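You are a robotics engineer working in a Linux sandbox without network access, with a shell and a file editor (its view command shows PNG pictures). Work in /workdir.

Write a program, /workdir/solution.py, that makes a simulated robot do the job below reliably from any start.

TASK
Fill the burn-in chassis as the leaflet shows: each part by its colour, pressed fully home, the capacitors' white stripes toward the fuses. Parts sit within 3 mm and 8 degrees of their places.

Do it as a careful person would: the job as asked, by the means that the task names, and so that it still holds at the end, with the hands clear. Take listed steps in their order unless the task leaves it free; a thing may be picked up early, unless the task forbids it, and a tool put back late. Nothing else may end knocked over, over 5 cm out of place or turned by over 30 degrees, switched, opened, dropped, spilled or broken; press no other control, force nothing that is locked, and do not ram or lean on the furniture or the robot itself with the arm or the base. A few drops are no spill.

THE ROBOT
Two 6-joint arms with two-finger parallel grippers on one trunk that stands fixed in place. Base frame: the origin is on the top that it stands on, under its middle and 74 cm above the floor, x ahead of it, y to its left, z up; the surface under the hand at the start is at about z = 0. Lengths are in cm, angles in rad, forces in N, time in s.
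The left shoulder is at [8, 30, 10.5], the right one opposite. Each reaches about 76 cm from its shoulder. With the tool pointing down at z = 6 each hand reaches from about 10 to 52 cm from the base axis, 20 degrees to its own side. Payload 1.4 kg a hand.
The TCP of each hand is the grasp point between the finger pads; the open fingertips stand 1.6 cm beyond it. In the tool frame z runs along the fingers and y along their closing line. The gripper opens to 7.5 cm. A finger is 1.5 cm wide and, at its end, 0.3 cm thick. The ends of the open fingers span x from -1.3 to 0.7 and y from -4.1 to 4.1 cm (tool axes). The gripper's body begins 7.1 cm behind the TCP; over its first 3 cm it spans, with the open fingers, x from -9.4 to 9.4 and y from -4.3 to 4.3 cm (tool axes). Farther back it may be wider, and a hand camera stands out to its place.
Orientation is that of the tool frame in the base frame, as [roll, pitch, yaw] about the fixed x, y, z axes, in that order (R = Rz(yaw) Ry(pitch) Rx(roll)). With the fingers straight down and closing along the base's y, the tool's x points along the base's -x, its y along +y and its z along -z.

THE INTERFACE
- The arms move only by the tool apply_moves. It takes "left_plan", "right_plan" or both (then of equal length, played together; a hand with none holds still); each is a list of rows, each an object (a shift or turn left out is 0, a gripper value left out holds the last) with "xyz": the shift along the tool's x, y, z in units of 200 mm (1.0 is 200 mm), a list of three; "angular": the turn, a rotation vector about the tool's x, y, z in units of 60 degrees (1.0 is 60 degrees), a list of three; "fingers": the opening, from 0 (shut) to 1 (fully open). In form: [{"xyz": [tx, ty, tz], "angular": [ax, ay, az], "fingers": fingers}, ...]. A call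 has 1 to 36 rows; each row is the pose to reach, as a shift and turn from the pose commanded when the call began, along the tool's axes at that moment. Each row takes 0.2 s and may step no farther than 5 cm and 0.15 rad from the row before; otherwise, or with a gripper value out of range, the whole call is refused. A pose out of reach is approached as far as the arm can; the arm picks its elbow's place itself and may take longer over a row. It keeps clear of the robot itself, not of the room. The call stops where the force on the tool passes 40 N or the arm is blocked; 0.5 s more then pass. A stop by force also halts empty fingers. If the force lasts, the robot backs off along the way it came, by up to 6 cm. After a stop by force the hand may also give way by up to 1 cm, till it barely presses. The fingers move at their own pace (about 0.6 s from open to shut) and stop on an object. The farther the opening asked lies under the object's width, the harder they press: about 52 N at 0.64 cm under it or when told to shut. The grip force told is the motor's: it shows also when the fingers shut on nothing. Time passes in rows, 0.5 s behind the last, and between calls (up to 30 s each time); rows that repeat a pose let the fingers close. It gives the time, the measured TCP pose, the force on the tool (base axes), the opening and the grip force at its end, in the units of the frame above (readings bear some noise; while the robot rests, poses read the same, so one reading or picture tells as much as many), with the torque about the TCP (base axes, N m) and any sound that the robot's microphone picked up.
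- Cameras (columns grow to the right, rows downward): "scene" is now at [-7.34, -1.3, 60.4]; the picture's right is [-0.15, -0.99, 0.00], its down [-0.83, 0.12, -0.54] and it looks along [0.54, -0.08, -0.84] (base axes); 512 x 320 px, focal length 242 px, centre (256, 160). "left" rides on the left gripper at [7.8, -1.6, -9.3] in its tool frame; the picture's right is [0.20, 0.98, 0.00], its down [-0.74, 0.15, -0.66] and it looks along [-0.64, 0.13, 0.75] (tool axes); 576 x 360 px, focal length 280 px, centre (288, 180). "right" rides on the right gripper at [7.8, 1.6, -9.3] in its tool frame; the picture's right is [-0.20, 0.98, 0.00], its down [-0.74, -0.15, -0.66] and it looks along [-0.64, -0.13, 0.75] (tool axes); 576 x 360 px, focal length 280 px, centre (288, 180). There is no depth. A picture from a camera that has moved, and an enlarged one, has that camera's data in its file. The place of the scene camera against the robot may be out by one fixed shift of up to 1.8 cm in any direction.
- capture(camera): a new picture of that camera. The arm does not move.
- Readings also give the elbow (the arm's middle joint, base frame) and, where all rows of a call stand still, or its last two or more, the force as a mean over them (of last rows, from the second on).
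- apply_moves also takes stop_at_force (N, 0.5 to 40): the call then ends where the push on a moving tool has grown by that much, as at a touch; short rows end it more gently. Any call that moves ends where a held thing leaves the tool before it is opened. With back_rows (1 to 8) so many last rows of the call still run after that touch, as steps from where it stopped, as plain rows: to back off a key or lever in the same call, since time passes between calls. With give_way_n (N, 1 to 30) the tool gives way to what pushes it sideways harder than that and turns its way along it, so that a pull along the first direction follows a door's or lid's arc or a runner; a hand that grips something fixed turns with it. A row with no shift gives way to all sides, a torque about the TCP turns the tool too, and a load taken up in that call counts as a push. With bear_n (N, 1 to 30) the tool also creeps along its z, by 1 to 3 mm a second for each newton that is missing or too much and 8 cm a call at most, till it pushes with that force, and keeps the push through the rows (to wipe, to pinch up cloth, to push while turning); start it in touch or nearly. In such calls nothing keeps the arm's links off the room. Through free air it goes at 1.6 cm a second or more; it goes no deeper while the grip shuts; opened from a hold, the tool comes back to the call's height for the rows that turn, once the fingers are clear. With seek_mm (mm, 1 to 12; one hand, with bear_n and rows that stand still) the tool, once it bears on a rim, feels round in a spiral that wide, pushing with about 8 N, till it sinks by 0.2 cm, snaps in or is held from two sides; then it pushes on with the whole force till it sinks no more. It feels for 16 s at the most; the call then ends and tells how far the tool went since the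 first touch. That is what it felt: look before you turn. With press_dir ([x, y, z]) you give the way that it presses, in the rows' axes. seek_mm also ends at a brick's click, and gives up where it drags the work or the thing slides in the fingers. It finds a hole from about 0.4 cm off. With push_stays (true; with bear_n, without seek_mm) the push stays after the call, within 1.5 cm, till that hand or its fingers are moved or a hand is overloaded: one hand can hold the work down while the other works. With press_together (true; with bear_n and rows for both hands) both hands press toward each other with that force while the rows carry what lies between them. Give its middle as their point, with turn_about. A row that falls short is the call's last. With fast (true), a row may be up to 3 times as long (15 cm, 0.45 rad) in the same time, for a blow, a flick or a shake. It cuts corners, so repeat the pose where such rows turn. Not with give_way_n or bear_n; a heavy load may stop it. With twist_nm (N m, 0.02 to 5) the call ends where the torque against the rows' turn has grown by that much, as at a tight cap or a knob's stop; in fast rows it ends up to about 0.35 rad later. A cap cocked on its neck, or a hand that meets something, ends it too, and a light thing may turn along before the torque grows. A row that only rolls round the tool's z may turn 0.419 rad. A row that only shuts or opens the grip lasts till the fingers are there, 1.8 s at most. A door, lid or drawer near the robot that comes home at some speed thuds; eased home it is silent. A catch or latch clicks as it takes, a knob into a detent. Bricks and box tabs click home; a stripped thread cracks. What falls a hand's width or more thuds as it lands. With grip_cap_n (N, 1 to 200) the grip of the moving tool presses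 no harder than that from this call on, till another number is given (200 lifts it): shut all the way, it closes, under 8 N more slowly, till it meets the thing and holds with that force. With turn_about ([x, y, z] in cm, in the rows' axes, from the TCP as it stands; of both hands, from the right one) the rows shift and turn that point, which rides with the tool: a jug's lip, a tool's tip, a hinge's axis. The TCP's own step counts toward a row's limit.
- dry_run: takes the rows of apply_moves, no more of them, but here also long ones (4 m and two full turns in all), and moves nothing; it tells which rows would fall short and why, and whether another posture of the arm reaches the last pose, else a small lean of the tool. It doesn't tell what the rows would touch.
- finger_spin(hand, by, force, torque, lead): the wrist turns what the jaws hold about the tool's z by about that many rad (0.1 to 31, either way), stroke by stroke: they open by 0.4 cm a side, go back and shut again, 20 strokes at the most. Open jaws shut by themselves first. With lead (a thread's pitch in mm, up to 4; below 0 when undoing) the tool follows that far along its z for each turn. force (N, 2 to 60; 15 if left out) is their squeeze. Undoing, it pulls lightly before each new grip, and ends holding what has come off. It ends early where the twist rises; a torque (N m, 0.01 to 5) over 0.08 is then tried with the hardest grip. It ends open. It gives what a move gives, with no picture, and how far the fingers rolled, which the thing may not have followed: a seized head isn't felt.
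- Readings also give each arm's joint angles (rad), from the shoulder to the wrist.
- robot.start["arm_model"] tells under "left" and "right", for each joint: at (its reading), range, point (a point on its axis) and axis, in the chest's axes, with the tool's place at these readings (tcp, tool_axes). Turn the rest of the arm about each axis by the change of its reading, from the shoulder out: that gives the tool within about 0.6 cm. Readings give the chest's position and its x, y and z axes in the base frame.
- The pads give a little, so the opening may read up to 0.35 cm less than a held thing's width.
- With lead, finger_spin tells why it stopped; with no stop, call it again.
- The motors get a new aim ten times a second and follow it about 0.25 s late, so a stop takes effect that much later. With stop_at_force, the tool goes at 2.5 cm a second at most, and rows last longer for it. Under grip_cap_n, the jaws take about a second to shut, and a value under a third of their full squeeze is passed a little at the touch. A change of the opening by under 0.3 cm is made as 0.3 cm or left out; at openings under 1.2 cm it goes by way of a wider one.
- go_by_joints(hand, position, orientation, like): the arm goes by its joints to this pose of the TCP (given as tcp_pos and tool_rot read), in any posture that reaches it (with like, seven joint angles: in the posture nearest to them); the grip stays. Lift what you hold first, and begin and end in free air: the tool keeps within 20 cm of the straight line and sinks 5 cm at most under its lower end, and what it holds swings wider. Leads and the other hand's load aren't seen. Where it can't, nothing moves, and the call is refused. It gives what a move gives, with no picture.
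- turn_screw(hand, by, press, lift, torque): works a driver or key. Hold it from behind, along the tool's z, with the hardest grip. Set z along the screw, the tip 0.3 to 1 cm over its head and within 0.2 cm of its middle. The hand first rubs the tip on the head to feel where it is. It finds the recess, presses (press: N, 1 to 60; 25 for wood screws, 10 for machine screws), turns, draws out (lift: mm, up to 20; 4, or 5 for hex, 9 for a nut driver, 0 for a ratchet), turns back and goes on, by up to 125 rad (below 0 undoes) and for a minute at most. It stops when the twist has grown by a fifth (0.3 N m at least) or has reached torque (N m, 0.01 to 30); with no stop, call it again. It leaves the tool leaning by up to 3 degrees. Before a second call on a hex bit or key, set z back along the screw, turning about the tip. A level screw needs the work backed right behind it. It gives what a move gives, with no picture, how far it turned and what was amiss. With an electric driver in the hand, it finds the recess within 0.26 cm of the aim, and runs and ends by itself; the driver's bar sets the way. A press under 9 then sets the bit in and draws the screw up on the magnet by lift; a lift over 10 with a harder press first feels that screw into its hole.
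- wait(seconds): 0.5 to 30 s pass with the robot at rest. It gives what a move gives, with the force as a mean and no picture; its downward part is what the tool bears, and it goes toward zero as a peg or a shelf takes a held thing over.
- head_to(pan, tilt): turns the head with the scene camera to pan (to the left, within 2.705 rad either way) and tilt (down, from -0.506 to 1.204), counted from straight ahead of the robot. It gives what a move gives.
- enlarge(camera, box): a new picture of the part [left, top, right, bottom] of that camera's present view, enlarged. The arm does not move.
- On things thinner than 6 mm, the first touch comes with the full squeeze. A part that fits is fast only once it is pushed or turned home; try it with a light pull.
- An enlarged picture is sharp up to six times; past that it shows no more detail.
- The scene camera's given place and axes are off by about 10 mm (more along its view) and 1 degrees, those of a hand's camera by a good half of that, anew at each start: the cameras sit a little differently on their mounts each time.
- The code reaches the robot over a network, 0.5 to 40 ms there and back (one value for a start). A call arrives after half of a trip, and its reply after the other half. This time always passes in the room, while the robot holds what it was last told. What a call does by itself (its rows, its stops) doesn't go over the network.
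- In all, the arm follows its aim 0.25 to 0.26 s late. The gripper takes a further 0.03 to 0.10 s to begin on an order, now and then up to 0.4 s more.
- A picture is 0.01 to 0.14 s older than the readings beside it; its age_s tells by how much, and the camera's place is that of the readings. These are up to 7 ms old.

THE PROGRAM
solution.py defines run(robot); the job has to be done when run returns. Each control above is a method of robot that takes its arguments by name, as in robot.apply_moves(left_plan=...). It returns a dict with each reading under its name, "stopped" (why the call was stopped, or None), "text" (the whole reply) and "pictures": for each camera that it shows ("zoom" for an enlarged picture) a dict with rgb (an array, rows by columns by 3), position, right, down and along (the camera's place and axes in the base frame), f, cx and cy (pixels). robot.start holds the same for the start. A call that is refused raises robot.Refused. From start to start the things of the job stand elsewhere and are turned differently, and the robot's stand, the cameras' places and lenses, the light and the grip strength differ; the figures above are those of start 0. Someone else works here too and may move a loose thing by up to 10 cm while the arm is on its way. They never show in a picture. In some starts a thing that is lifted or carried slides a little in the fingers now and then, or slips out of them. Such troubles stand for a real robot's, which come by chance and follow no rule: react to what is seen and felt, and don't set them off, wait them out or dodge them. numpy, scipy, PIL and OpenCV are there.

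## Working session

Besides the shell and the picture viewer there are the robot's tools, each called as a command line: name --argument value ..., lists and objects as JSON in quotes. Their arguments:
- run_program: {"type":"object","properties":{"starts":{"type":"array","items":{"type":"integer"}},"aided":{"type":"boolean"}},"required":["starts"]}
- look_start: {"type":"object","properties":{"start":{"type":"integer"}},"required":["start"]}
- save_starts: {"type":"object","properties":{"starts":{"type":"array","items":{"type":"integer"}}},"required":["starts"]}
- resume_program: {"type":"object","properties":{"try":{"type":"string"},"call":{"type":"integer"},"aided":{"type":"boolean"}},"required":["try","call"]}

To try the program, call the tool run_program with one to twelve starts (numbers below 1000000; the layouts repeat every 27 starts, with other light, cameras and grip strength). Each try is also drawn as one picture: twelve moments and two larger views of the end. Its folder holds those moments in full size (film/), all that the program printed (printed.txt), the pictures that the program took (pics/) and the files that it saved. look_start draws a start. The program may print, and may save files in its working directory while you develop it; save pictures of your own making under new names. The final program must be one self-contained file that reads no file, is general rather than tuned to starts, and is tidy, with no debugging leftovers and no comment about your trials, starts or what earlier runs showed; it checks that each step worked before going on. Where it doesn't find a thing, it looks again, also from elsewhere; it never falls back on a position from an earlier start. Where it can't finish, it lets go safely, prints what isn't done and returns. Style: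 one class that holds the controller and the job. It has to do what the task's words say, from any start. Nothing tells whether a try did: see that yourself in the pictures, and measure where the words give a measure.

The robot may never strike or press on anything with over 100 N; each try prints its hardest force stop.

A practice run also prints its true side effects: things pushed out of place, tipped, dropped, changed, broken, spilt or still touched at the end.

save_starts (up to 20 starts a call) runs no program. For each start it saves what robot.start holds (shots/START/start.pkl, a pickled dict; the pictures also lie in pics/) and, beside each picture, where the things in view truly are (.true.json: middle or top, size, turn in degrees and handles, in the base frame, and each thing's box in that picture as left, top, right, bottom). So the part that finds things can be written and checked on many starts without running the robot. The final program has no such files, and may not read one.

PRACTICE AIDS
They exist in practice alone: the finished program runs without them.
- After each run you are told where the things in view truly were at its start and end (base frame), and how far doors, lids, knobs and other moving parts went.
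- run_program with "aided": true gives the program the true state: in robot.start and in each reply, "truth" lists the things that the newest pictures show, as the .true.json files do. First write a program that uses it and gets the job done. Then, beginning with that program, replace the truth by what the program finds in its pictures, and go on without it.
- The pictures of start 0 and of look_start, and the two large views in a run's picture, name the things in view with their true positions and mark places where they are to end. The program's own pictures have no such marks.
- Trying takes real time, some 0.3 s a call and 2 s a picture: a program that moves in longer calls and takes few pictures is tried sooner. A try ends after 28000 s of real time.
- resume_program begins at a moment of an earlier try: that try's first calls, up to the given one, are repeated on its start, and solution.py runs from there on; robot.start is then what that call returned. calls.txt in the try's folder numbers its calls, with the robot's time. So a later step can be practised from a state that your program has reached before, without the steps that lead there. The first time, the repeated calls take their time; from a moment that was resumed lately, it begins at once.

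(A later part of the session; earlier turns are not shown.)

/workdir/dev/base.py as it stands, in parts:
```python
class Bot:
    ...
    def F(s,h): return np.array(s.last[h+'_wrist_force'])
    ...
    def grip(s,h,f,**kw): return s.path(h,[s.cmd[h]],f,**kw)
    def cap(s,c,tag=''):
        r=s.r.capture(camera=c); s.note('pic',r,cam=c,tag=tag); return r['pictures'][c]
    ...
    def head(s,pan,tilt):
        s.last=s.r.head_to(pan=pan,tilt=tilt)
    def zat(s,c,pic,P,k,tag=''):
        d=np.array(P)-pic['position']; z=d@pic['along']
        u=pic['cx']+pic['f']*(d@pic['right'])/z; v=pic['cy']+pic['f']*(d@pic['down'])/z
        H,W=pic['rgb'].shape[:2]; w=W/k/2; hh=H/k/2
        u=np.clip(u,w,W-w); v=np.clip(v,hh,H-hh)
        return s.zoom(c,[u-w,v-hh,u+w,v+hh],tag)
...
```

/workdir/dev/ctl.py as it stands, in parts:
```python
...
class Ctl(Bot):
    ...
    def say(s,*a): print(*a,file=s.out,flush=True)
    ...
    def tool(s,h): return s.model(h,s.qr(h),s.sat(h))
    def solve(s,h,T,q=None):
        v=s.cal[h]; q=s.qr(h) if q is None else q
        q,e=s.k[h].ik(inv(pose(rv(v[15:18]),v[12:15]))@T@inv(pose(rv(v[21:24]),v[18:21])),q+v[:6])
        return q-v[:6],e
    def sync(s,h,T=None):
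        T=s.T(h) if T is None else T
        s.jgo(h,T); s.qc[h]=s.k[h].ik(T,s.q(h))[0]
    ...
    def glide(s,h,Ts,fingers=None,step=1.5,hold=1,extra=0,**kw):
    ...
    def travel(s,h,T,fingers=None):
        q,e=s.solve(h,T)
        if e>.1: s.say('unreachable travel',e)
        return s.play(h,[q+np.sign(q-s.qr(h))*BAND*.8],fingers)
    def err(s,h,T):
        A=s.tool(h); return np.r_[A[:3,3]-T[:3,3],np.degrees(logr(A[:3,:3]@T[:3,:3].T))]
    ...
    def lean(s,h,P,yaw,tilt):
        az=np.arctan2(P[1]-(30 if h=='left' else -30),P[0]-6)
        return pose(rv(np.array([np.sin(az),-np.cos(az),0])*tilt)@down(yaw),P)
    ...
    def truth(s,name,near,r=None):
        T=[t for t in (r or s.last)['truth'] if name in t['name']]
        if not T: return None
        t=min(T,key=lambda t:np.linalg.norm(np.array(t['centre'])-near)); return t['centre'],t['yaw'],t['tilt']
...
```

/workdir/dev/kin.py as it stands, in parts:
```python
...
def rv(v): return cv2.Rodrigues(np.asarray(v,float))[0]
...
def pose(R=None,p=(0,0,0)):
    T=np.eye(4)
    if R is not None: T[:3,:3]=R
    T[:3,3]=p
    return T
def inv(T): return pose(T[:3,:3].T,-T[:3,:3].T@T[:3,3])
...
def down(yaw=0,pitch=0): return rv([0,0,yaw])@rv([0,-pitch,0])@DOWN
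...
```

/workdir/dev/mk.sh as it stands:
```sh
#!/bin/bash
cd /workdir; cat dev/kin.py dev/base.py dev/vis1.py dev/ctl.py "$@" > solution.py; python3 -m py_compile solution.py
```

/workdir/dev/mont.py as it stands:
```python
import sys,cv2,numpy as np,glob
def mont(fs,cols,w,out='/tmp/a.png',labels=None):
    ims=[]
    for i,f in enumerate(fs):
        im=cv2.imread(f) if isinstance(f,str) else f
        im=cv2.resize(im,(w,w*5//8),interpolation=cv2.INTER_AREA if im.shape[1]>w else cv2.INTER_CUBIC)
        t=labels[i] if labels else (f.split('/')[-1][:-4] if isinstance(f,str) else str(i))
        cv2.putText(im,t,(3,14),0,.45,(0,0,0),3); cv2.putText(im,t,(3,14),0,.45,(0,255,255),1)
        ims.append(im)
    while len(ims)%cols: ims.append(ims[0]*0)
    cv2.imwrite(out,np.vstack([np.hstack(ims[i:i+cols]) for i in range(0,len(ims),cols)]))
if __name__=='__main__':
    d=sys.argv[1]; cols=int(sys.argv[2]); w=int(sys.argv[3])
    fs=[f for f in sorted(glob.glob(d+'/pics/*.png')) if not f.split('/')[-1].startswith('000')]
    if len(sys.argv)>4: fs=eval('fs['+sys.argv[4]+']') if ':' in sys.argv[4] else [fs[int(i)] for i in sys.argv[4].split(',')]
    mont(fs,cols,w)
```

```bash
cd /workdir/dev && for f in e7.py e9.py e10.py e11.py; do echo "## $f"; cat $f; done; ls ../shots/0 ../shots/0/pics; cat ../shots/0/pics/000_scene.true.json | head -60
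```

```text
## e7.py
def job(b):
    st=pickle.load(open('/workdir/runs/010_start0/state.pkl','rb')); b.__dict__.update({k:st[k] for k in('cal','obs','M','org')})
    h='right'; b.last=b.r.wait(seconds=.5); b.sync(h); sc=b.cap('scene')
    def tr(name,P):
        b.cap(h); c,y,t=b.truth(name,np.array(P),b.log[-1]['r']); return np.array(c),y,t
    for name,P,tcp,w,S,zc in(('relay',[38.5,-25,3.6],5.5,4.2,[37.4,-8.7],6.25),('link',[30.5,-31.5,3.1],5.3,4.6,[37.4,-16.8],6.3),('yellow',[30.5,-25,3.1],5.0,4.6,[32.2,-6],5.9)):
        G=pose(down(0),[P[0],P[1],tcp])
        b.travel(h,pose(None,[0,0,5])@G,w/7.5); c,y,t=tr(name,P); b.say(name,c,y,t)
        if np.linalg.norm(c-P)>.5: continue
        b.glide(h,G); b.say('at',b.err(h,G)); b.grip(h,0,grip_cap_n=50); b.last=b.r.wait(seconds=1)
        b.glide(h,pose(None,[0,0,6])@G); c,y,t=tr(name,P); A=b.tool(h); b.say('up',c,y,t,A[:3,3],b.last[h+'_width'])
        off=c-A[:3,3]; goal=np.r_[S,zc+.4]; G=pose(rv([0,0,np.radians(-90-y)])@A[:3,:3],goal-off)
        b.travel(h,pose(None,[0,0,4])@G)
        for i in range(5):
            b.glide(h,G); c,y,t=tr(name,goal); b.say('hover',c-goal,y,t,b.err(h,G))
            if np.abs(c-goal)[:2].max()<.05 and abs(y+90)<2: break
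            A=b.tool(h); G=pose(rv([0,0,np.radians(-90-y)])@A[:3,:3],A[:3,3]+goal-c); b.glide(h,pose(None,[0,0,1.5])@G)
        b.zat('scene',sc,goal,6)
        for d in(.5,.8,1.1,1.5,2,2.5,3,3.5,4,5):
            q,_=b.solve(h,pose(None,[0,0,-d])@G); q0,_=b.solve(h,G)
            if d==.5: lead=b.qc[h]-q0
            r=b.play(h,[q+lead]*2); c,y,t=tr(name,goal)
            b.say(d,c-goal,y,t,b.err(h,G),b.F(h),(b.qc[h]-b.qr(h))*1000,r.get('sound'),r['stopped'])
            if r['stopped'] or b.F(h)[2]>32: break
        b.say(r['text'][-300:])
        b.zat('scene',sc,goal,6)
        b.sync(h); b.grip(h,w/7.5); b.glide(h,pose(None,[0,0,6])@b.tool(h)); b.say('end',tr(name,goal)); b.zat('scene',sc,goal,6)
## e9.py
def job(b):
    st=pickle.load(open('/workdir/runs/010_start0/state.pkl','rb')); b.__dict__.update({k:st[k] for k in('cal','obs','M','org')})
    h='right'; b.last=b.r.wait(seconds=.5); b.sync(h); k=b.k[h]; rng=np.random.default_rng(0)
    b.travel(h,b.lean(h,[38,-8,9],0,.15)); q=b.qr(h); b.play(h,[q]*2)
    np.set_printoptions(precision=1)
    for j in(3,0,4,2,1):
      for mode in('back','back1','dither','direct'):
        E=[];O=[]; base=b.qc[h].copy(); u=np.eye(6)[j]; col=k.fk(base,True)[1][:3,j]; p0=b.T(h)[:3,3]; B=BAND[j]
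        for i in range(7):
            t=rng.uniform(-6,6)*1e-3; cur=(b.T(h)[:3,3]-p0)@col/(col@col)
            if mode=='back': seq=[t-B-.025,t-B-.025,t+B,t+B,t+B,t]
            if mode=='back1': seq=[t-B-.025,t+B,t+B,t]
            if mode=='dither': seq=[t+(-1)**n*(B+a) for n,a in enumerate([.03,.024,.018,.014,.011,.008,.006,.004,.002,0])]+[t]
            if mode=='direct': s=np.sign(t-cur); seq=[t+s*B]*2+[t]
            b.play(h,[base+u*x for x in seq]); d=b.T(h)[:3,3]-p0; a=d@col/(col@col)
            E.append((a-t)*np.linalg.norm(col)*10); O.append(np.linalg.norm(d-a*col)*10)
        b.say(j,mode,np.array(E),'sd',np.std(E).round(2),'other',np.array(O))
        b.play(h,[b.qr(h)])
## e10.py
KP=np.array([80,80,80,40,10,10.])
SH={'cap':(3.8,1.25,4.8,.5),'rel':(3,1.35,4.1,.8),'fuse':(2.2,.45,3.4,.04),'link':(2.6,.6,4.2,.2)}
def job(b):
    st=pickle.load(open('/workdir/runs/010_start0/state.pkl','rb')); b.__dict__.update({k:st[k] for k in('cal','obs','M','org')})
    b.last=b.r.wait(seconds=.5); b.sync('right'); h='left'; b.sync(h); sc=b.cap('scene')
    def tr(name,P):
        c,y,t=b.truth(name,np.array(P)); return np.array(c),y,t
    def snap(tag):
        p=b.cap(h,tag); b.zat(h,p,(b.T(h)@[0,0,1.5,1])[:3],2.5,tag)
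    W=28.8
    for n,(name,kind,P,pd,tp,a,zt,w) in enumerate((('yellow','fuse',[31.3,26.7,1.3],-33,0,.4,.95,4.6),('brown','cap',[42.6,25.7,2.1],45,.5,1.,1.2,4.2),('relay','rel',[51,20.1,2.1],1,.5,.9,1.3,4.4),('blue blade','fuse',[26.9,21,1.3],-118,.5,.4,1.,4.6))):
        Lb,hb,L,hp=SH[kind]; d=np.array([np.cos(np.radians(pd)),np.sin(np.radians(pd)),0])
        g=np.array(P)-d*(L/2-a); R=down(np.radians(pd),tp)
        dep=(g[2]-zt)/np.cos(tp); piv=np.array([-.1,0,1.6-dep]); G=pose(R,g-R@piv)
        b.travel(h,b.lean(h,g+[-2,0,9],np.radians(pd),.35),w/7.5); b.travel(h,G@pose(None,[0,0,-4])); snap('pre'); c,y,t=tr(name,P); b.say(name,c,y,t)
        if np.linalg.norm(c-P)>.5: continue
        b.glide(h,G); b.say('at',b.err(h,G)); b.grip(h,0,grip_cap_n=15); b.last=b.r.wait(seconds=1)
        b.glide(h,b.lean(h,g+[-3,0,7],np.radians(pd),.35)); snap('held'); b.say('w',b.last[h+'_width'])
        phi=-np.pi/2+tp; t0=-.15; beta=.3; y0=5
        def at(th,tilt,gap=0):
            x=W-gap-max((Lb-a)*np.cos(th)+hb*np.sin(th),(L-a)*np.cos(th)+hp*np.sin(th)); R=down(0,tilt)
            return pose(R,np.array([x,y0,1.8+(L-a)*np.sin(th)+(hb-.5)*np.cos(th)])-R@piv)
        th0=np.pi/2+phi-t0
        b.travel(h,pose(None,[0,0,5])@at(th0,0,1.)); b.glide(h,at(th0,t0,.8)); b.grip(h,0,grip_cap_n=3); b.glide(h,at(th0,t0,0))
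        b.say('start',np.degrees(th0),b.err(h,at(th0,t0)),tr(name,g),b.F(h))
        ths=np.linspace(th0,np.pi/2,13)
        for i in range(0,12,4):
            Ts=[at(t,t0+(beta-t0)*(t-th0)/(np.pi/2-th0)) for t in ths[i+1:i+5]]
            Jm=b.k[h].fk(b.qr(h),True)[1]; F=np.array([4. if i==0 else 3,0,0])
            b.glide(h,Ts,step=.5,extra=Jm[:3].T@F/100/KP); b.cap(h,'piv')
            b.say(round(90-np.degrees(ths[i+4])),b.err(h,Ts[-1]),tr(name,b.tool(h)[:3,3]),b.F(h),b.last[h+'_grasp_force'])
        b.zat('scene',sc,[W,y0,3],6)
        b.grip(h,0,grip_cap_n=200); b.glide(h,pose(None,[-1.5,0,1])@b.tool(h)); b.glide(h,pose(None,[0,0,4])@b.tool(h)); snap('up'); A=b.tool(h); c,y,t=tr(name,A[:3,3])
        b.say('end',c,y,t,'in tool',(inv(A)@np.r_[c,1])[:3],'tilt',np.degrees(np.arccos(-A[2,2])),b.last[h+'_width'])
        S={'fuse':[32.2,4.8,6.4],'cap':[42.8,4.8,7.1],'rel':[37.4,2.1,6.8]}[kind]
        T=pose(None,np.array(S)-c)@A; b.travel(h,pose(None,[0,0,3])@T); b.glide(h,T); snap('hover'); b.zat('scene',sc,S,6); b.say('hover',tr(name,S))
        b.glide(h,pose(None,[0,0,3])@T)
        T=pose(down(0,-.1),[16+0*n,22-6*n,8]); b.travel(h,T); b.grip(h,0,grip_cap_n=3); b.glide(h,pose(down(0,.9),[16,22-6*n,4.5])); b.say('lay',tr(name,T[:3,3])); b.glide(h,pose(down(0,.5),[15,22-6*n,1.2]),step=.5); b.cap(h); b.say('lay',tr(name,T[:3,3]),b.F(h)); b.grip(h,.6); b.glide(h,pose(down(0,.3),[15,22-6*n,9])); snap('laid'); b.say('laid',tr(name,T[:3,3]))
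## e11.py
def job(b):
    for h,sg in(('left',1),('right',-1)):
        b.sync(h,pose(down(1.3*sg),[12,53*sg,14]))
    b.head(-.25,.9); p=b.cap('scene','first'); T=b.log[-1]['r']['truth']
    b.org=[t for t in T if 'chassis' in t['name']][0]['centre'][:2]; x,y=b.org
    b.head(float(np.arctan2(y,x+7)),.9); sc=b.cap('scene','full'); T=b.log[-1]['r']['truth']
    b.zat('scene',sc,[x,y,4],3,'chassis'); b.zat('scene',sc,[x+20,y-15,9],3,'leaflet')
    for dy in(22,-22): b.zat('scene',sc,[x-2,y+dy,1],1.9,'tile')
    P=[t for t in T if 'burn' not in t['name']]
    for i,t in enumerate(P): b.zat('scene',sc,t['centre'],6,f'z{i}')
    rng=np.random.default_rng(int(x*100+y*10+P[0]['centre'][0]*10))
    for h,sg in(('left',1),('right',-1)):
        b.calibrate(h)
        for i,t in enumerate(P):
            c=np.array(t['centre'])
            if (c[1]>y-3)!=(h=='left'): continue
            d=c[:2]-[6,30*sg]; r=np.linalg.norm(d); az=np.arctan2(d[1],d[0]); r2=min(max(r-4,17),41)
            G=b.lean(h,[6+r2*np.cos(az),30*sg+r2*np.sin(az),12],az+rng.uniform(-.9,.9),np.clip((r2-30)*.035,0,.4))
            try: b.sync(h,G)
            except Exception as e: b.say('refused',e); continue
            p=b.cap(h,f'h{i}'); C=b.tool(h)@b.M[h]; b.log[-1]['C']=C
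            q=(camT(p)@inv(C)@np.r_[c,1])[:3]; b.zat(h,p,q,2.2,f'hz{i}'); b.log[-1]['C']=C
        b.sync(h,pose(down(1.3*sg),[12,53*sg,14]))
    pickle.dump({k:getattr(b,k) for k in('cal','obs','M','org')}|dict(P=P),open('state.pkl','wb'))
../shots/0:
pics
start.pkl

../shots/0/pics:
000_left.json
000_left.png
000_left.true.json
000_right.json
000_right.png
000_right.true.json
000_scene.json
000_scene.png
000_scene.true.json
{"time_s": 0.0, "things": [{"name": "blue plug-in capacitor", "centre": [41.9, 12.6, 2.1], "size": [2.5, 2.5, 4.8], "yaw": 155.0, "tilt": 90, "foot_top_z": [0.3, 3.8], "box": [182, 131, 199, 141]}, {"name": "brown plug-in capacitor", "centre": [42.6, 25.7, 2.1], "size": [2.5, 2.5, 4.8], "yaw": 135.0, "tilt": 90, "foot_top_z": [0.6, 3.5], "box": [141, 134, 156, 147]}, {"name": "brown plug-in capacitor", "centre": [43.1, -26.2, 2.1], "size": [2.5, 2.5, 4.8], "yaw": 7.0, "tilt": 90, "foot_top_z": [0.7, 3.4], "box": [305, 114, 321, 124]}, {"name": "blue plug-in capacitor", "centre": [43.0, -36.1, 2.1], "size": [2.5, 2.5, 4.8], "yaw": 147.0, "tilt": 90, "foot_top_z": [0.4, 3.7], "box": [335, 110, 351, 121]}, {"name": "orange plug-in relay", "centre": [38.5, 13.0, 3.6], "size": [2.8, 2.6, 4.1], "yaw": -90.0, "tilt": 0, "foot_top_z": [1.5, 5.6], "box": [182, 135, 194, 148]}, {"name": "orange plug-in relay", "centre": [51.0, 20.1, 2.1], "size": [2.8, 2.6, 4.1], "yaw": -89.0, "tilt": 90, "foot_top_z": [0.8, 3.4], "box": [162, 111, 173, 123]}, {"name": "orange plug-in relay", "centre": [38.5, -25.0, 3.6], "size": [2.8, 2.6, 4.1], "yaw": -90.0, "tilt": 0, "foot_top_z": [1.5, 5.6], "box": [309, 120, 322, 133]}, {"name": "red shorting link", "centre": [53.5, -37.7, 1.2], "size": [3.1, 1.2, 4.2], "yaw": 73.0, "tilt": 109, "foot_top_z": [0.0, 2.5], "box": [332, 91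, 342, 98]}, {"name": "red shorting link", "centre": [30.5, -31.5, 3.1], "size": [3.1, 1.2, 4.2], "yaw": -90.0, "tilt": 0, "foot_top_z": [1.0, 5.2], "box": [338, 141, 351, 150]}, {"name": "yellow blade fuse", "centre": [30.5, -25.0, 3.1], "size": [3.1, 1.1, 3.4], "yaw": -90.0, "tilt": 0, "foot_top_z": [1.4, 4.8], "box": [317, 144, 329, 152]}, {"name": "blue blade fuse", "centre": [32.0, 9.8, 2.0], "size": [3.1, 1.1, 3.4], "yaw": -179.0, "tilt": 47, "foot_top_z": [0.4, 3.5], "box": [197, 155, 206, 169]}, {"name": "yellow blade fuse", "centre": [31.3, 26.7, 1.3], "size": [3.1, 1.1, 3.4], "yaw": -123.0, "tilt": 87, "foot_top_z": [0.6, 1.9], "box": [132, 168, 149, 181]}, {"name": "blue blade fuse", "centre": [26.9, 21.0, 1.3], "size": [3.1, 1.1, 3.4], "yaw": 152.0, "tilt": 87, "foot_top_z": [0.6, 1.9], "box": [152, 178, 169, 191]}, {"name": "burn-in chassis", "centre": [37.5, -6.0, 2.5], "size": [28.4, 17.4, 3.4], "yaw": -90.0, "tilt": 0, "foot_top_z": [0.8, 4.2], "box": [205, 112, 307, 173]}, {"name": "burn-in kit board", "centre": [36.5, -6.0, 1.3], "size": [72.0, 32.0, 2.6], "yaw": -90.0, "tilt": 0, "foot_top_z": [0.0, 2.6], "box": [125, 97, 380, 213]}, {"name": "burn-in leaflet", "centre": [63.5, -13.0, 13.3], "size": [42.0, 19.3, 26.5], "yaw": -90.0, "tilt": 0, "foot_top_z": [0.0, 26.5], "box": [187, 0, 331, 111]}]}
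```

View /workdir/start0/pics/000_scene.png

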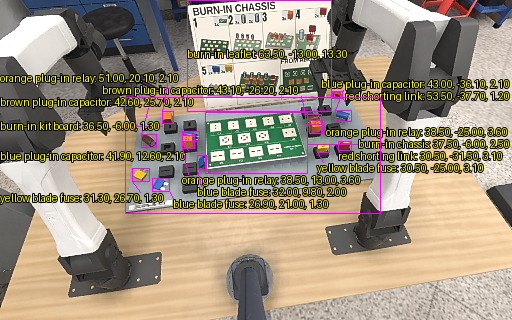

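```bash
cd /workdir && ls runs/017_start16/pics | grep png | tr '\n' ' '; cat runs/017_start16/out.txt | head -50; python3 dev/mont.py runs/017_start16 4 480 0:16
```

```text
000_left.png 000_right.png 000_scene.png 004_scene.png 006_scene.png 007_zoom.png 008_zoom.png 009_zoom.png 010_zoom.png 011_zoom.png 012_zoom.png 013_zoom.png 014_zoom.png 015_zoom.png 016_zoom.png 017_zoom.png 018_zoom.png 019_zoom.png 020_zoom.png 021_zoom.png 022_zoom.png 023_zoom.png 027_left.png 028_zoom.png 032_zoom.png 038_left.png 041_left.png 045_left.png 048_left.png 052_left.png 055_left.png 058_left.png 059_zoom.png 061_left.png 062_zoom.png 064_left.png 065_zoom.png 067_left.png 068_zoom.png 070_left.png 071_zoom.png 073_left.png 074_zoom.png 077_left.png 078_zoom.png 080_left.png 081_zoom.png 087_right.png 088_zoom.png 091_zoom.png 097_right.png 101_right.png 104_right.png 108_right.png 111_right.png 115_right.png 117_right.png 118_zoom.png 120_right.png 121_zoom.png 123_right.png 124_zoom.png 127_right.png 128_zoom.png 130_right.png 131_zoom.png mount left [-0.25 -0.62  0.32  0.   -0.    0.  ] [-0.17 -0.03 -0.28  0.03  0.41  0.  ]
unreachable travel 5.631869297954776
obs 24 [ 0.28  1.04  0.19  1.4   3.63 -0.41]
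obs 31 [-0.01 -0.09  0.01  0.05  0.34 -0.18]
obs 25 [-0.   -0.04  0.01 -0.02  0.11  0.16]
unreachable travel 2.1469112347497856
obs 24 [ 0.04  0.06 -0.04 -0.17 -0.34  0.22]
pnp poor 7 0.06184395640687658
unreachable travel 4.231242512497904
obs 25 [-0.1   0.01  0.    0.05 -0.11 -0.13]
cal [ 0.02  0.01  0.01 -0.04  0.04  0.01  0.   -0.    0.    0.    0.   -0.   -0.2  -0.15 -0.21  0.   -0.02  0.   -0.06  0.01  0.02  0.01 -0.01 -0.  ]
mount right [ 0.29  0.47 -0.37  0.01  0.    0.01] [-1.62  0.89 -1.28  0.64  2.92 -1.53]
obs 22 [-0.24  0.12 -0.08  0.7   0.63 -0.24]
obs 25 [-0.    0.07  0.03  0.12  0.36  0.47]
obs 31 [ 0.07  0.14  0.06  0.09 -0.13  0.11]
obs 16 [-0.07 -0.03 -0.04 -0.1  -0.14  0.04]
obs 21 [ 0.    0.05 -0.02  0.15 -0.22 -0.02]
obs 17 [-0.04 -0.   -0.01  0.13  0.18  0.07]
cal [-0.    0.   -0.01  0.01  0.02 -0.    0.    0.   -0.   -0.   -0.   -0.    0.05  0.14 -0.39 -0.   -0.    0.   -0.08 -0.05 -0.12 -0.01 -0.01  0.  ]
```

View /tmp/a.png

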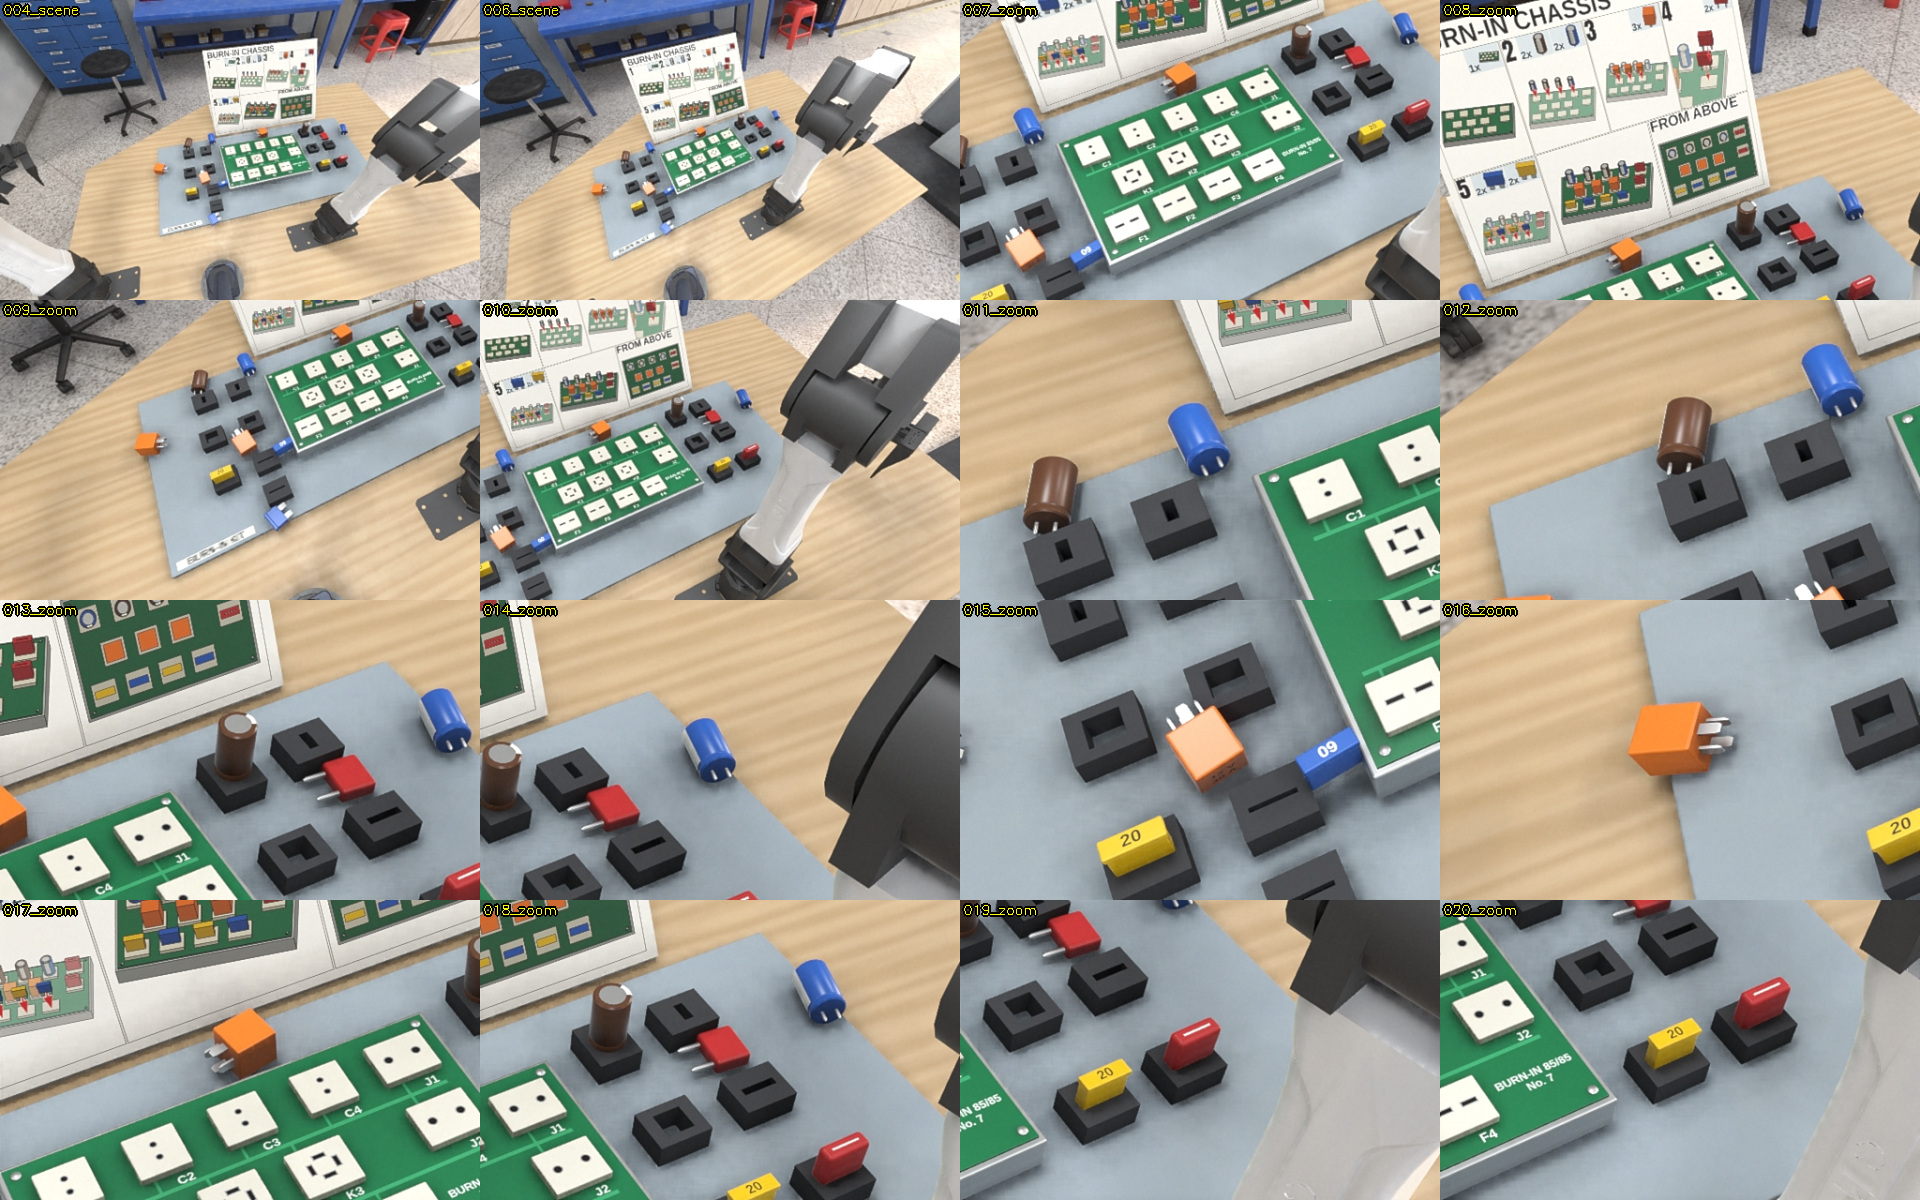

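```bash
cd /workdir/dev && for f in e1.py e2.py e3.py e4.py e5.py e6.py e8.py e12.py; do echo "## $f"; cut -c1-170 $f | head -8; done; python3 -c "
import pickle
s=pickle.load(open('/workdir/shots/0/start.pkl','rb'))
print(s['arm_model']['right'])"
```

```text
## e1.py
def job(b):
    t0=time.time()
    b.jgo('right',pose(down(0,.2),[30,-32,15])); b.show('right')
    b.jgo('left',pose(down(0,0),[22,14,12])); b.show('left')
    b.head(.45,1.0)
    sc=b.cap('scene')
    b.zat('scene',sc,[23,14,19],2.5)
    # right hand looks at the left one
## e2.py
def job(b):
    t0=time.time()
    b.jgo('left',pose(down(.6,.1),[30,45,13]))
    b.jgo('right',pose(down(-.6,.1),[30,-45,13]))
    b.head(-.12,.95)
    sc=b.cap('scene','wide')
    b.zat('scene',sc,[37.5,-6,4],4.2,'chassis')
    for P in ([41,1,4],[41,-13,4],[33,1,4],[33,-13,4],[42,16,2],[42,-28,2],[30,16,2],[30,-28,2],[55,-22,8]):
## e3.py
def job(b):
    t0=time.time(); rng=np.random.default_rng(1)
    yc=[t for t in b.r.start['truth'] if 'chassis' in t['name']][0]['centre'][1]
    b.jgo('left',pose(down(.6,.1),[30,45,13]))
    b.jgo('right',pose(down(-.6,.1),[30,-45,13]))
    for h,sg in(('right',1),('left',-1)):
        base=np.array([6,-30.*sg,0]); n=0
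        b.go(h,pose(down(0,.1),[30,yc-5*sg,12]))
## e4.py
def job(b):
    t0=time.time(); rng=np.random.default_rng(1)
    np.set_printoptions(suppress=True,linewidth=170,precision=1)
    for h,sg in(('right',1),('left',-1)):
        b.jgo(h,pose(down(1.*sg,0),[12,-14*sg,6]))
        for f in (1,.65,.4,.2,0):
            b.grip(h,f); b.r.wait(seconds=.5); p=b.cap(h,'fing')
            if f in(1,.4,0): b.zat(h,p,(b.T(h)@[0,0,.5,1])[:3],2.5,'fingz')
## e5.py
def job(b):
    b.sync('left',pose(down(.6,.1),[30,45,13]))
    b.calibrate('right')
    b.travel('right',pose(down(.6,.1),[32,-36,12]))
    b.calibrate('left')
    b.travel('left',pose(down(-.4,.1),[30,27,12]))
    b.head(-.12,.95); sc=b.cap('scene')
    for h,name,c,pd,yaw,off,w in(('right','blue plug',[43,-36.1,2.1],-123,57,1.4,4.2),('left','yellow',[31.3,26.7,1.3],-33,-33,1.0,4.8)):
## e6.py
def job(b):
    b.__dict__.update(pickle.load(open('/workdir/runs/010_start0/state.pkl','rb')))
    b.last=b.r.wait(seconds=.5); sc=b.cap('scene')
    # hand, name, wall point, normal (out of wall), side (+1: pins to +x tool), pivot in tool, length, half thickness
    for h,name,W,n,side,piv,L,th in(('right','blue plug',[38.6,-33.4,1.8],[0,-1,0],1,[-.2,0,.5],3.6,1.25),('left','yellow',[29.05,19.5,1.7],[-1,0,0],-1,[-.1,0,1.2],2.8,.4
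        W=np.array(W); n=np.array(n,float); up=np.array([0,0,1.])
        if h=='left': W=np.array([38.6,21.4,1.7]); n=np.array([0,1.,0])
        yaw=np.arctan2(n[1],n[0]) if side>0 else np.arctan2(-n[1],-n[0])
## e8.py
def job(b):
    st=pickle.load(open('/workdir/runs/010_start0/state.pkl','rb')); b.__dict__.update({k:st[k] for k in('cal','obs','M','org')})
    h='right'; b.last=b.r.wait(seconds=.5); b.sync(h); sc=b.cap('scene')
    def tr(name,P):
        c,y,t=b.truth(name,np.array(P)); return np.array(c),y,t
    for name,P,tcp,w,S,zc in(('yellow',[30.5,-25,3.1],5.0,4.6,[32.2,-6],5.9),('relay',[38.5,-25,3.6],5.5,4.2,[37.4,-8.7],6.25)):
        G=pose(down(0),[P[0],P[1],tcp])
        b.travel(h,pose(None,[0,0,5])@G,w/7.5); b.cap(h); b.glide(h,G); b.say('at',b.err(h,G)); b.grip(h,0,grip_cap_n=200); b.last=b.r.wait(seconds=1)
## e12.py
def job(b):
    for pan,tilt in((1.2,.6),(-1.3,.7)):
        b.head(pan,tilt); b.cap('scene'); b.say([t for t in b.log[-1]['r']['truth'] if not any(w in t['name'] for w in('plug','fuse','link','burn'))])
{'at': [0.00942, 0.45274, 0.0, 1.28352, 1.42558, 1.56155, 0.01239], 'range': [[-2.58309, 3.01942], [-1.53589, 2.05949], [0.0, 0.0], [0.03491, 3.05433], [-1.53589, 1.53589], [0.03491, 3.10669], [-2.05949, 2.05949]], 'point': [[6.0, -30.0, -4.09], [8.0, -29.98, 0.0], [8.0, -29.98, 0.0], [19.55, -29.87, 23.74], [44.7, -29.63, 25.62], [48.5, -29.6, 18.15], [44.48, -29.6, 14.7]], 'axis': [[0.0, 0.0, 1.0], [-0.0095, 1.0, 0.0], [0.0, 0.0, 0.0], [-0.0095, 1.0, 0.0], [-0.0095, 1.0, 0.0], [-0.9998, -0.0095, 0.0204], [-0.0204, 0.009, -0.9998]], 'slides': [False, False, False, False, False, False, False], 'tcp': [39.81, -29.47, 1.69], 'tool_axes': [[-0.9998, 0.0029, 0.0205], [0.0031, 1.0, 0.009], [-0.0204, 0.009, -0.9998]]}
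```

```bash
cd /workdir && cat > dev/e13.py <<'EOF'
def job(b):
    st=pickle.load(open('/workdir/runs/010_start0/state.pkl','rb')); b.__dict__.update({k:st[k] for k in('cal','obs','M','org')})
    b.last=b.r.wait(seconds=.5); b.sync('right'); b.sync('left'); b.head(0,1.1); sc=b.cap('scene')
    def tr(name,P):
        c,y,t=b.truth(name,np.array(P),b.log[-1]['r']); return np.array(c),y,t
    def snap(h,tag):
        p=b.cap(h,tag); b.zat(h,p,(b.T(h)@[0,0,1.5,1])[:3],2.,tag)
    h='left'; pd=-33; d=np.array([np.cos(np.radians(pd)),np.sin(np.radians(pd)),0]); P=np.array([31.3,26.7,1.3])
    g=P-d*(1.7-1.3); R=down(np.radians(pd)); G=pose(R,np.r_[g[:2],.98+1.6])
    b.travel(h,b.lean(h,g+[-2,0,9],np.radians(pd),.1),4.6/7.5); b.travel(h,G@pose(None,[0,0,-4])); snap(h,'pre'); b.say(tr('yellow',P))
    b.glide(h,G); b.say('at',b.err(h,G)); b.grip(h,0,grip_cap_n=200); b.last=b.r.wait(seconds=.5)
    b.glide(h,pose(None,[0,0,7])@G); snap(h,'held'); c,y,t=tr('yellow',P); b.say(c,y,t,(inv(b.tool(h))@np.r_[c,1])[:3])
    GA=pose(np.array([[0,0,-1],[0,1,0],[1,0,0.]]).T,[-1.25,0,1.3])
    rng=np.random.default_rng(0); best=(-1,)
    for i in range(400):
        sg=rng.choice([-1,1]); GB=pose(np.array([[0,-sg,0],[sg,0,0],[0,0,1.]]).T,[0,-.3*sg,-.2])
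        X=pose(rv([0,0,rng.uniform(1.0,2.6)])@rv([0,rng.uniform(1.57,2.5),0])@rv([0,0,rng.uniform(-.6,.6)]),[rng.uniform(18,30),rng.uniform(-8,8),16])
        qa,ea=b.solve('left',X@GA)
        if ea>.01: continue
        qb,eb=b.solve('right',X@GB)
        if eb>.01: continue
        m=min(np.minimum(q-b.k[hh].rng[:,0],b.k[hh].rng[:,1]-q).min() for q,hh in((qa,'left'),(qb,'right')))
        if m>best[0]: best=(m,X,GB,qa,qb)
    m,X,GB,qa,qb=best; b.say(m,X,qa,qb)
    b.sync('left',X@GA); b.travel('left',X@GA)
    X=b.tool('left')@inv(GA)
    b.sync('right',X@GB@pose(None,[0,0,-8])); b.grip('right',2.6/7.5)
    for dz in(4,2.5,1.5,.7,0):
        T=X@GB@pose(None,[0,0,-dz]); r=b.glide('right',T,step=.7); b.say(dz,b.err('right',T),b.F('right'),b.F('left'),r['text'][:150].replace('\n',' | ')); snap('right',f'app{dz}'); c,y,t=tr('yellow',P); b.say('  in B',(inv(b.tool('right'))@np.r_[c,1])[:3],y,t)
    b.zat('scene',sc,X[:3,3],3); snap('left','both')
    r=b.grip('right',0); b.last=b.r.wait(seconds=.5); b.say(r['text'])
    r=b.grip('left',4.6/7.5); b.say(r['text'][:200]); snap('right','taken')
    r=b.glide('left',b.tool('left')@pose(None,[0,0,-6])); b.say(r['text'][:200])
    snap('right','taken2'); c,y,t=tr('yellow',P); b.say('  in B',(inv(b.tool('right'))@np.r_[c,1])[:3],y,t,b.last['right_width'])
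    b.sync('left',pose(down(0,.1),[28,32,14]))
    T=pose(down(np.pi/2),[32.2,-11.4,8]); b.sync('right',T); b.glide('right',T); snap('right','hover'); c,y,t=tr('yellow',P); b.say('  in B',(inv(b.tool('right'))@np.r_[c,1])[:3],y,t)
EOF
dev/mk.sh dev/e13.py
```

```text
(no output)
```

resume_program --try "010_start0" --call 61 --aided true

```text
start 0: the program ran to its end; ended at 90 s after 50 calls; force stops 0; side effects: burn fuse11 is still touched; picture: runs/019_start0/film.png
truly, at the start (base frame, cm): blue plug-in capacitor middle [41.9, 12.6, 2.1], turned 155.0 degrees; brown plug-in capacitor middle [42.6, 25.7, 2.1], turned 135.0 degrees; brown plug-in capacitor middle [43.1, -26.2, 2.1], turned 7.0 degrees; blue plug-in capacitor middle [43.0, -36.1, 2.1], turned 147.0 degrees; orange plug-in relay middle [38.5, 13.0, 3.6], turned -90.0 degrees; orange plug-in relay middle [51.0, 20.1, 2.1], turned -89.0 degrees; orange plug-in relay middle [38.5, -25.0, 3.6], turned -90.0 degrees; red shorting link middle [53.5, -37.7, 1.2], turned 73.0 degrees; red shorting link middle [30.5, -31.5, 3.1], turned -90.0 degrees; yellow blade fuse middle [30.5, -25.0, 3.1], turned -90.0 degrees; blue blade fuse middle [32.0, 9.8, 2.0], turned -179.0 degrees; yellow blade fuse middle [31.3, 26.7, 1.3], turned -123.0 degrees; blue blade fuse middle [26.9, 21.0, 1.3], turned 152.0 degrees; burn-in chassis middle [37.5, -6.0, 2.5], turned -90.0 degrees; burn-in kit board middle [36.5, -6.0, 1.3], turned -90.0 degrees; burn-in leaflet middle [63.5, -13.0, 13.3], turned -90.0 degrees
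truly, at the end (base frame, cm): blue plug-in capacitor middle [41.9, 12.6, 2.1], turned 155.0 degrees; brown plug-in capacitor middle [42.6, 25.7, 2.1], turned 135.0 degrees; brown plug-in capacitor middle [43.1, -26.2, 2.1], turned 7.0 degrees; blue plug-in capacitor middle [43.0, -36.1, 2.1], turned 147.0 degrees; orange plug-in relay middle [38.5, 13.0, 3.6], turned -90.0 degrees; orange plug-in relay middle [51.0, 20.1, 2.1], turned -89.0 degrees; orange plug-in relay middle [38.5, -25.0, 3.6], turned -90.0 degrees; red shorting link middle [53.5, -37.7, 1.2], turned 73.0 degrees; red shorting link middle [30.5, -31.5, 3.1], turned -90.0 degrees; yellow blade fuse middle [30.5, -25.0, 3.1], turned -90.0 degrees; blue blade fuse middle [32.0, 9.8, 2.0], turned -179.0 degrees; yellow blade fuse middle [32.0, -11.0, 5.9], turned -90.0 degrees; blue blade fuse middle [26.9, 21.0, 1.3], turned 152.0 degrees; burn-in chassis middle [37.5, -6.0, 2.5], turned -90.0 degrees; burn-in kit board middle [36.5, -6.0, 1.3], turned -90.0 degrees; burn-in leaflet middle [63.5, -13.0, 13.3], turned -90.0 degrees
```

```bash
cd /workdir && cut -c1-260 runs/019_start0/out.txt; python3 dev/mont.py runs/019_start0 4 480 -16:
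```

```text
(array([31.3, 26.7,  1.3]), -123.0, 87)
at [-0.79  0.04 -0.03  0.55  1.6   0.28]
[31.7 26.2  8.5] -123.0 88 [-0.96 -0.09  1.21]
0.506254727347293 [[-0.43 -0.85  0.3  18.62]
 [-0.66  0.53  0.54  2.57]
 [-0.61  0.03 -0.79 16.  ]
 [ 0.    0.    0.    1.  ]] [ 0.57 -0.07  2.14  1.03  0.67  1.55] [ 1.41 -0.21  2.05  0.68  1.81 -1.22]
4 [ 0.01 -0.02 -0.57 -1.04 -0.04  0.08] [-2.7  0.4  3. ] [2.5 1.  0.1] time_s: 77.4 | left_tcp_pos: [18.52, 3.47, 15.91] | left_tool_rot: [-3.048, -0.89, -2.224] | left_wrist_force: [2.5, 1.0, 0.1] | left_ft_torque: [0.04, -0.03,
  in B [-0.25 -0.5   5.83] -32.0 36
2.5 [-0.    0.07 -0.51 -1.17  0.04  0.05] [-2.1  0.4  3.2] [ 2.3  0.5 -0.1] time_s: 78.6 | left_tcp_pos: [18.52, 3.47, 15.91] | left_tool_rot: [-3.048, -0.89, -2.224] | left_wrist_force: [2.3, 0.5, -0.1] | left_ft_torque: [0.06, -0.04
  in B [-0.18 -0.4   4.34] -32.0 36
1.5 [ 0.02 -0.04 -0.5  -1.33  0.06  0.21] [-2.   0.1  2.4] [2.7 0.8 0.6] time_s: 79.5 | left_tcp_pos: [18.51, 3.47, 15.91] | left_tool_rot: [-3.048, -0.89, -2.224] | left_wrist_force: [2.7, 0.8, 0.6] | left_ft_torque: [0.08, -0.07,
  in B [-0.24 -0.45  3.4 ] -32.0 36
0.7 [-0.05 -0.03 -0.48 -1.04  0.26 -0.13] [-1.8  1.1  2.9] [2.4 0.7 0.4] time_s: 80.5 | left_tcp_pos: [18.51, 3.47, 15.91] | left_tool_rot: [-3.047, -0.89, -2.225] | left_wrist_force: [2.4, 0.7, 0.4] | left_ft_torque: [0.03, -0.01,
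  in B [-0.18 -0.43  2.63] -32.0 36
0 [ 0.05 -0.23 -0.56 -1.28 -0.13  0.21] [-0.9 -0.5  3.1] [ 2.1  1.1 -0.1] time_s: 81.4 | left_tcp_pos: [18.51, 3.48, 15.89] | left_tool_rot: [-3.047, -0.89, -2.224] | left_wrist_force: [2.1, 1.1, -0.1] | left_ft_torque: [-0.03, -0.0
  in B [-0.36 -0.49  2.03] -32.0 36
time_s: 82.8
left_tcp_pos: [18.45, 3.47, 15.83]
left_tool_rot: [-3.049, -0.887, -2.225]
left_wrist_force: [2.7, 0.2, -0.1]
left_mean force: [2.0, 0.47, -0.38]
left_ft_torque: [-0.03, 0.05, -0.02]
left_width: 2.98
left_grasp_force: 52.2
left_joint angles: [0.567, -0.077, 0.0, 2.15, 1.03, 0.681, 1.545]
left_elbow: [6.0, 29.99, 36.79]
right_tcp_pos: [19.5, 2.46, 15.98]
right_tool_rot: [-2.468, 0.018, -0.579]
right_wrist_force: [-1.6, -1.2, 3.0]
right_mean force: [-1.54, -1.66, 2.39]
right_ft_torque: [-0.12, -0.01, -0.1]
right_width: 1.0
right_grasp_force: 51.9
right_joint angles: [1.407, -0.195, 0.0, 2.061, 0.641, 1.812, -1.229]
right_elbow: [5.51, -33.09, 36.4]
right joints allow a turn about the tool's z of: [3.491, -0.698]
chest position: [-0.02, 0.01, 10.49]
chest axes: [[1.0, 0.0, 0.0], [0.0, 1.0, 0.0], [0.0, 0.0, 1.0]]
head pan, tilt: [0.0, 1.1]
time_s: 84.7
left_tcp_pos: [18.46, 3.48, 15.83]
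left_tool_rot: [-3.051, -0.888, -2.225]
left_wrist_force: [1.3, -0.2, 0.0]
left_mean force: [1.34, -0.14, 0.34]
left_ft_torque: [0.08, -0.02, -0.02]
lef
time_s: 86.2
left_tcp_pos: [21.21, 7.63, 19.01]
left_tool_rot: [-3.072, -0.878, -2.208]
left_wrist_force: [-5.0, -1.0, -2.3]
left_ft_torque: [-0.06, 0.01, 0.06]
left_width: 4.58
left_grasp_force: 0.0

  in B [-0.38  0.19  1.97] -32.0 36 1.0
  in B [-0.22  0.25  2.12] -90.0 2
```

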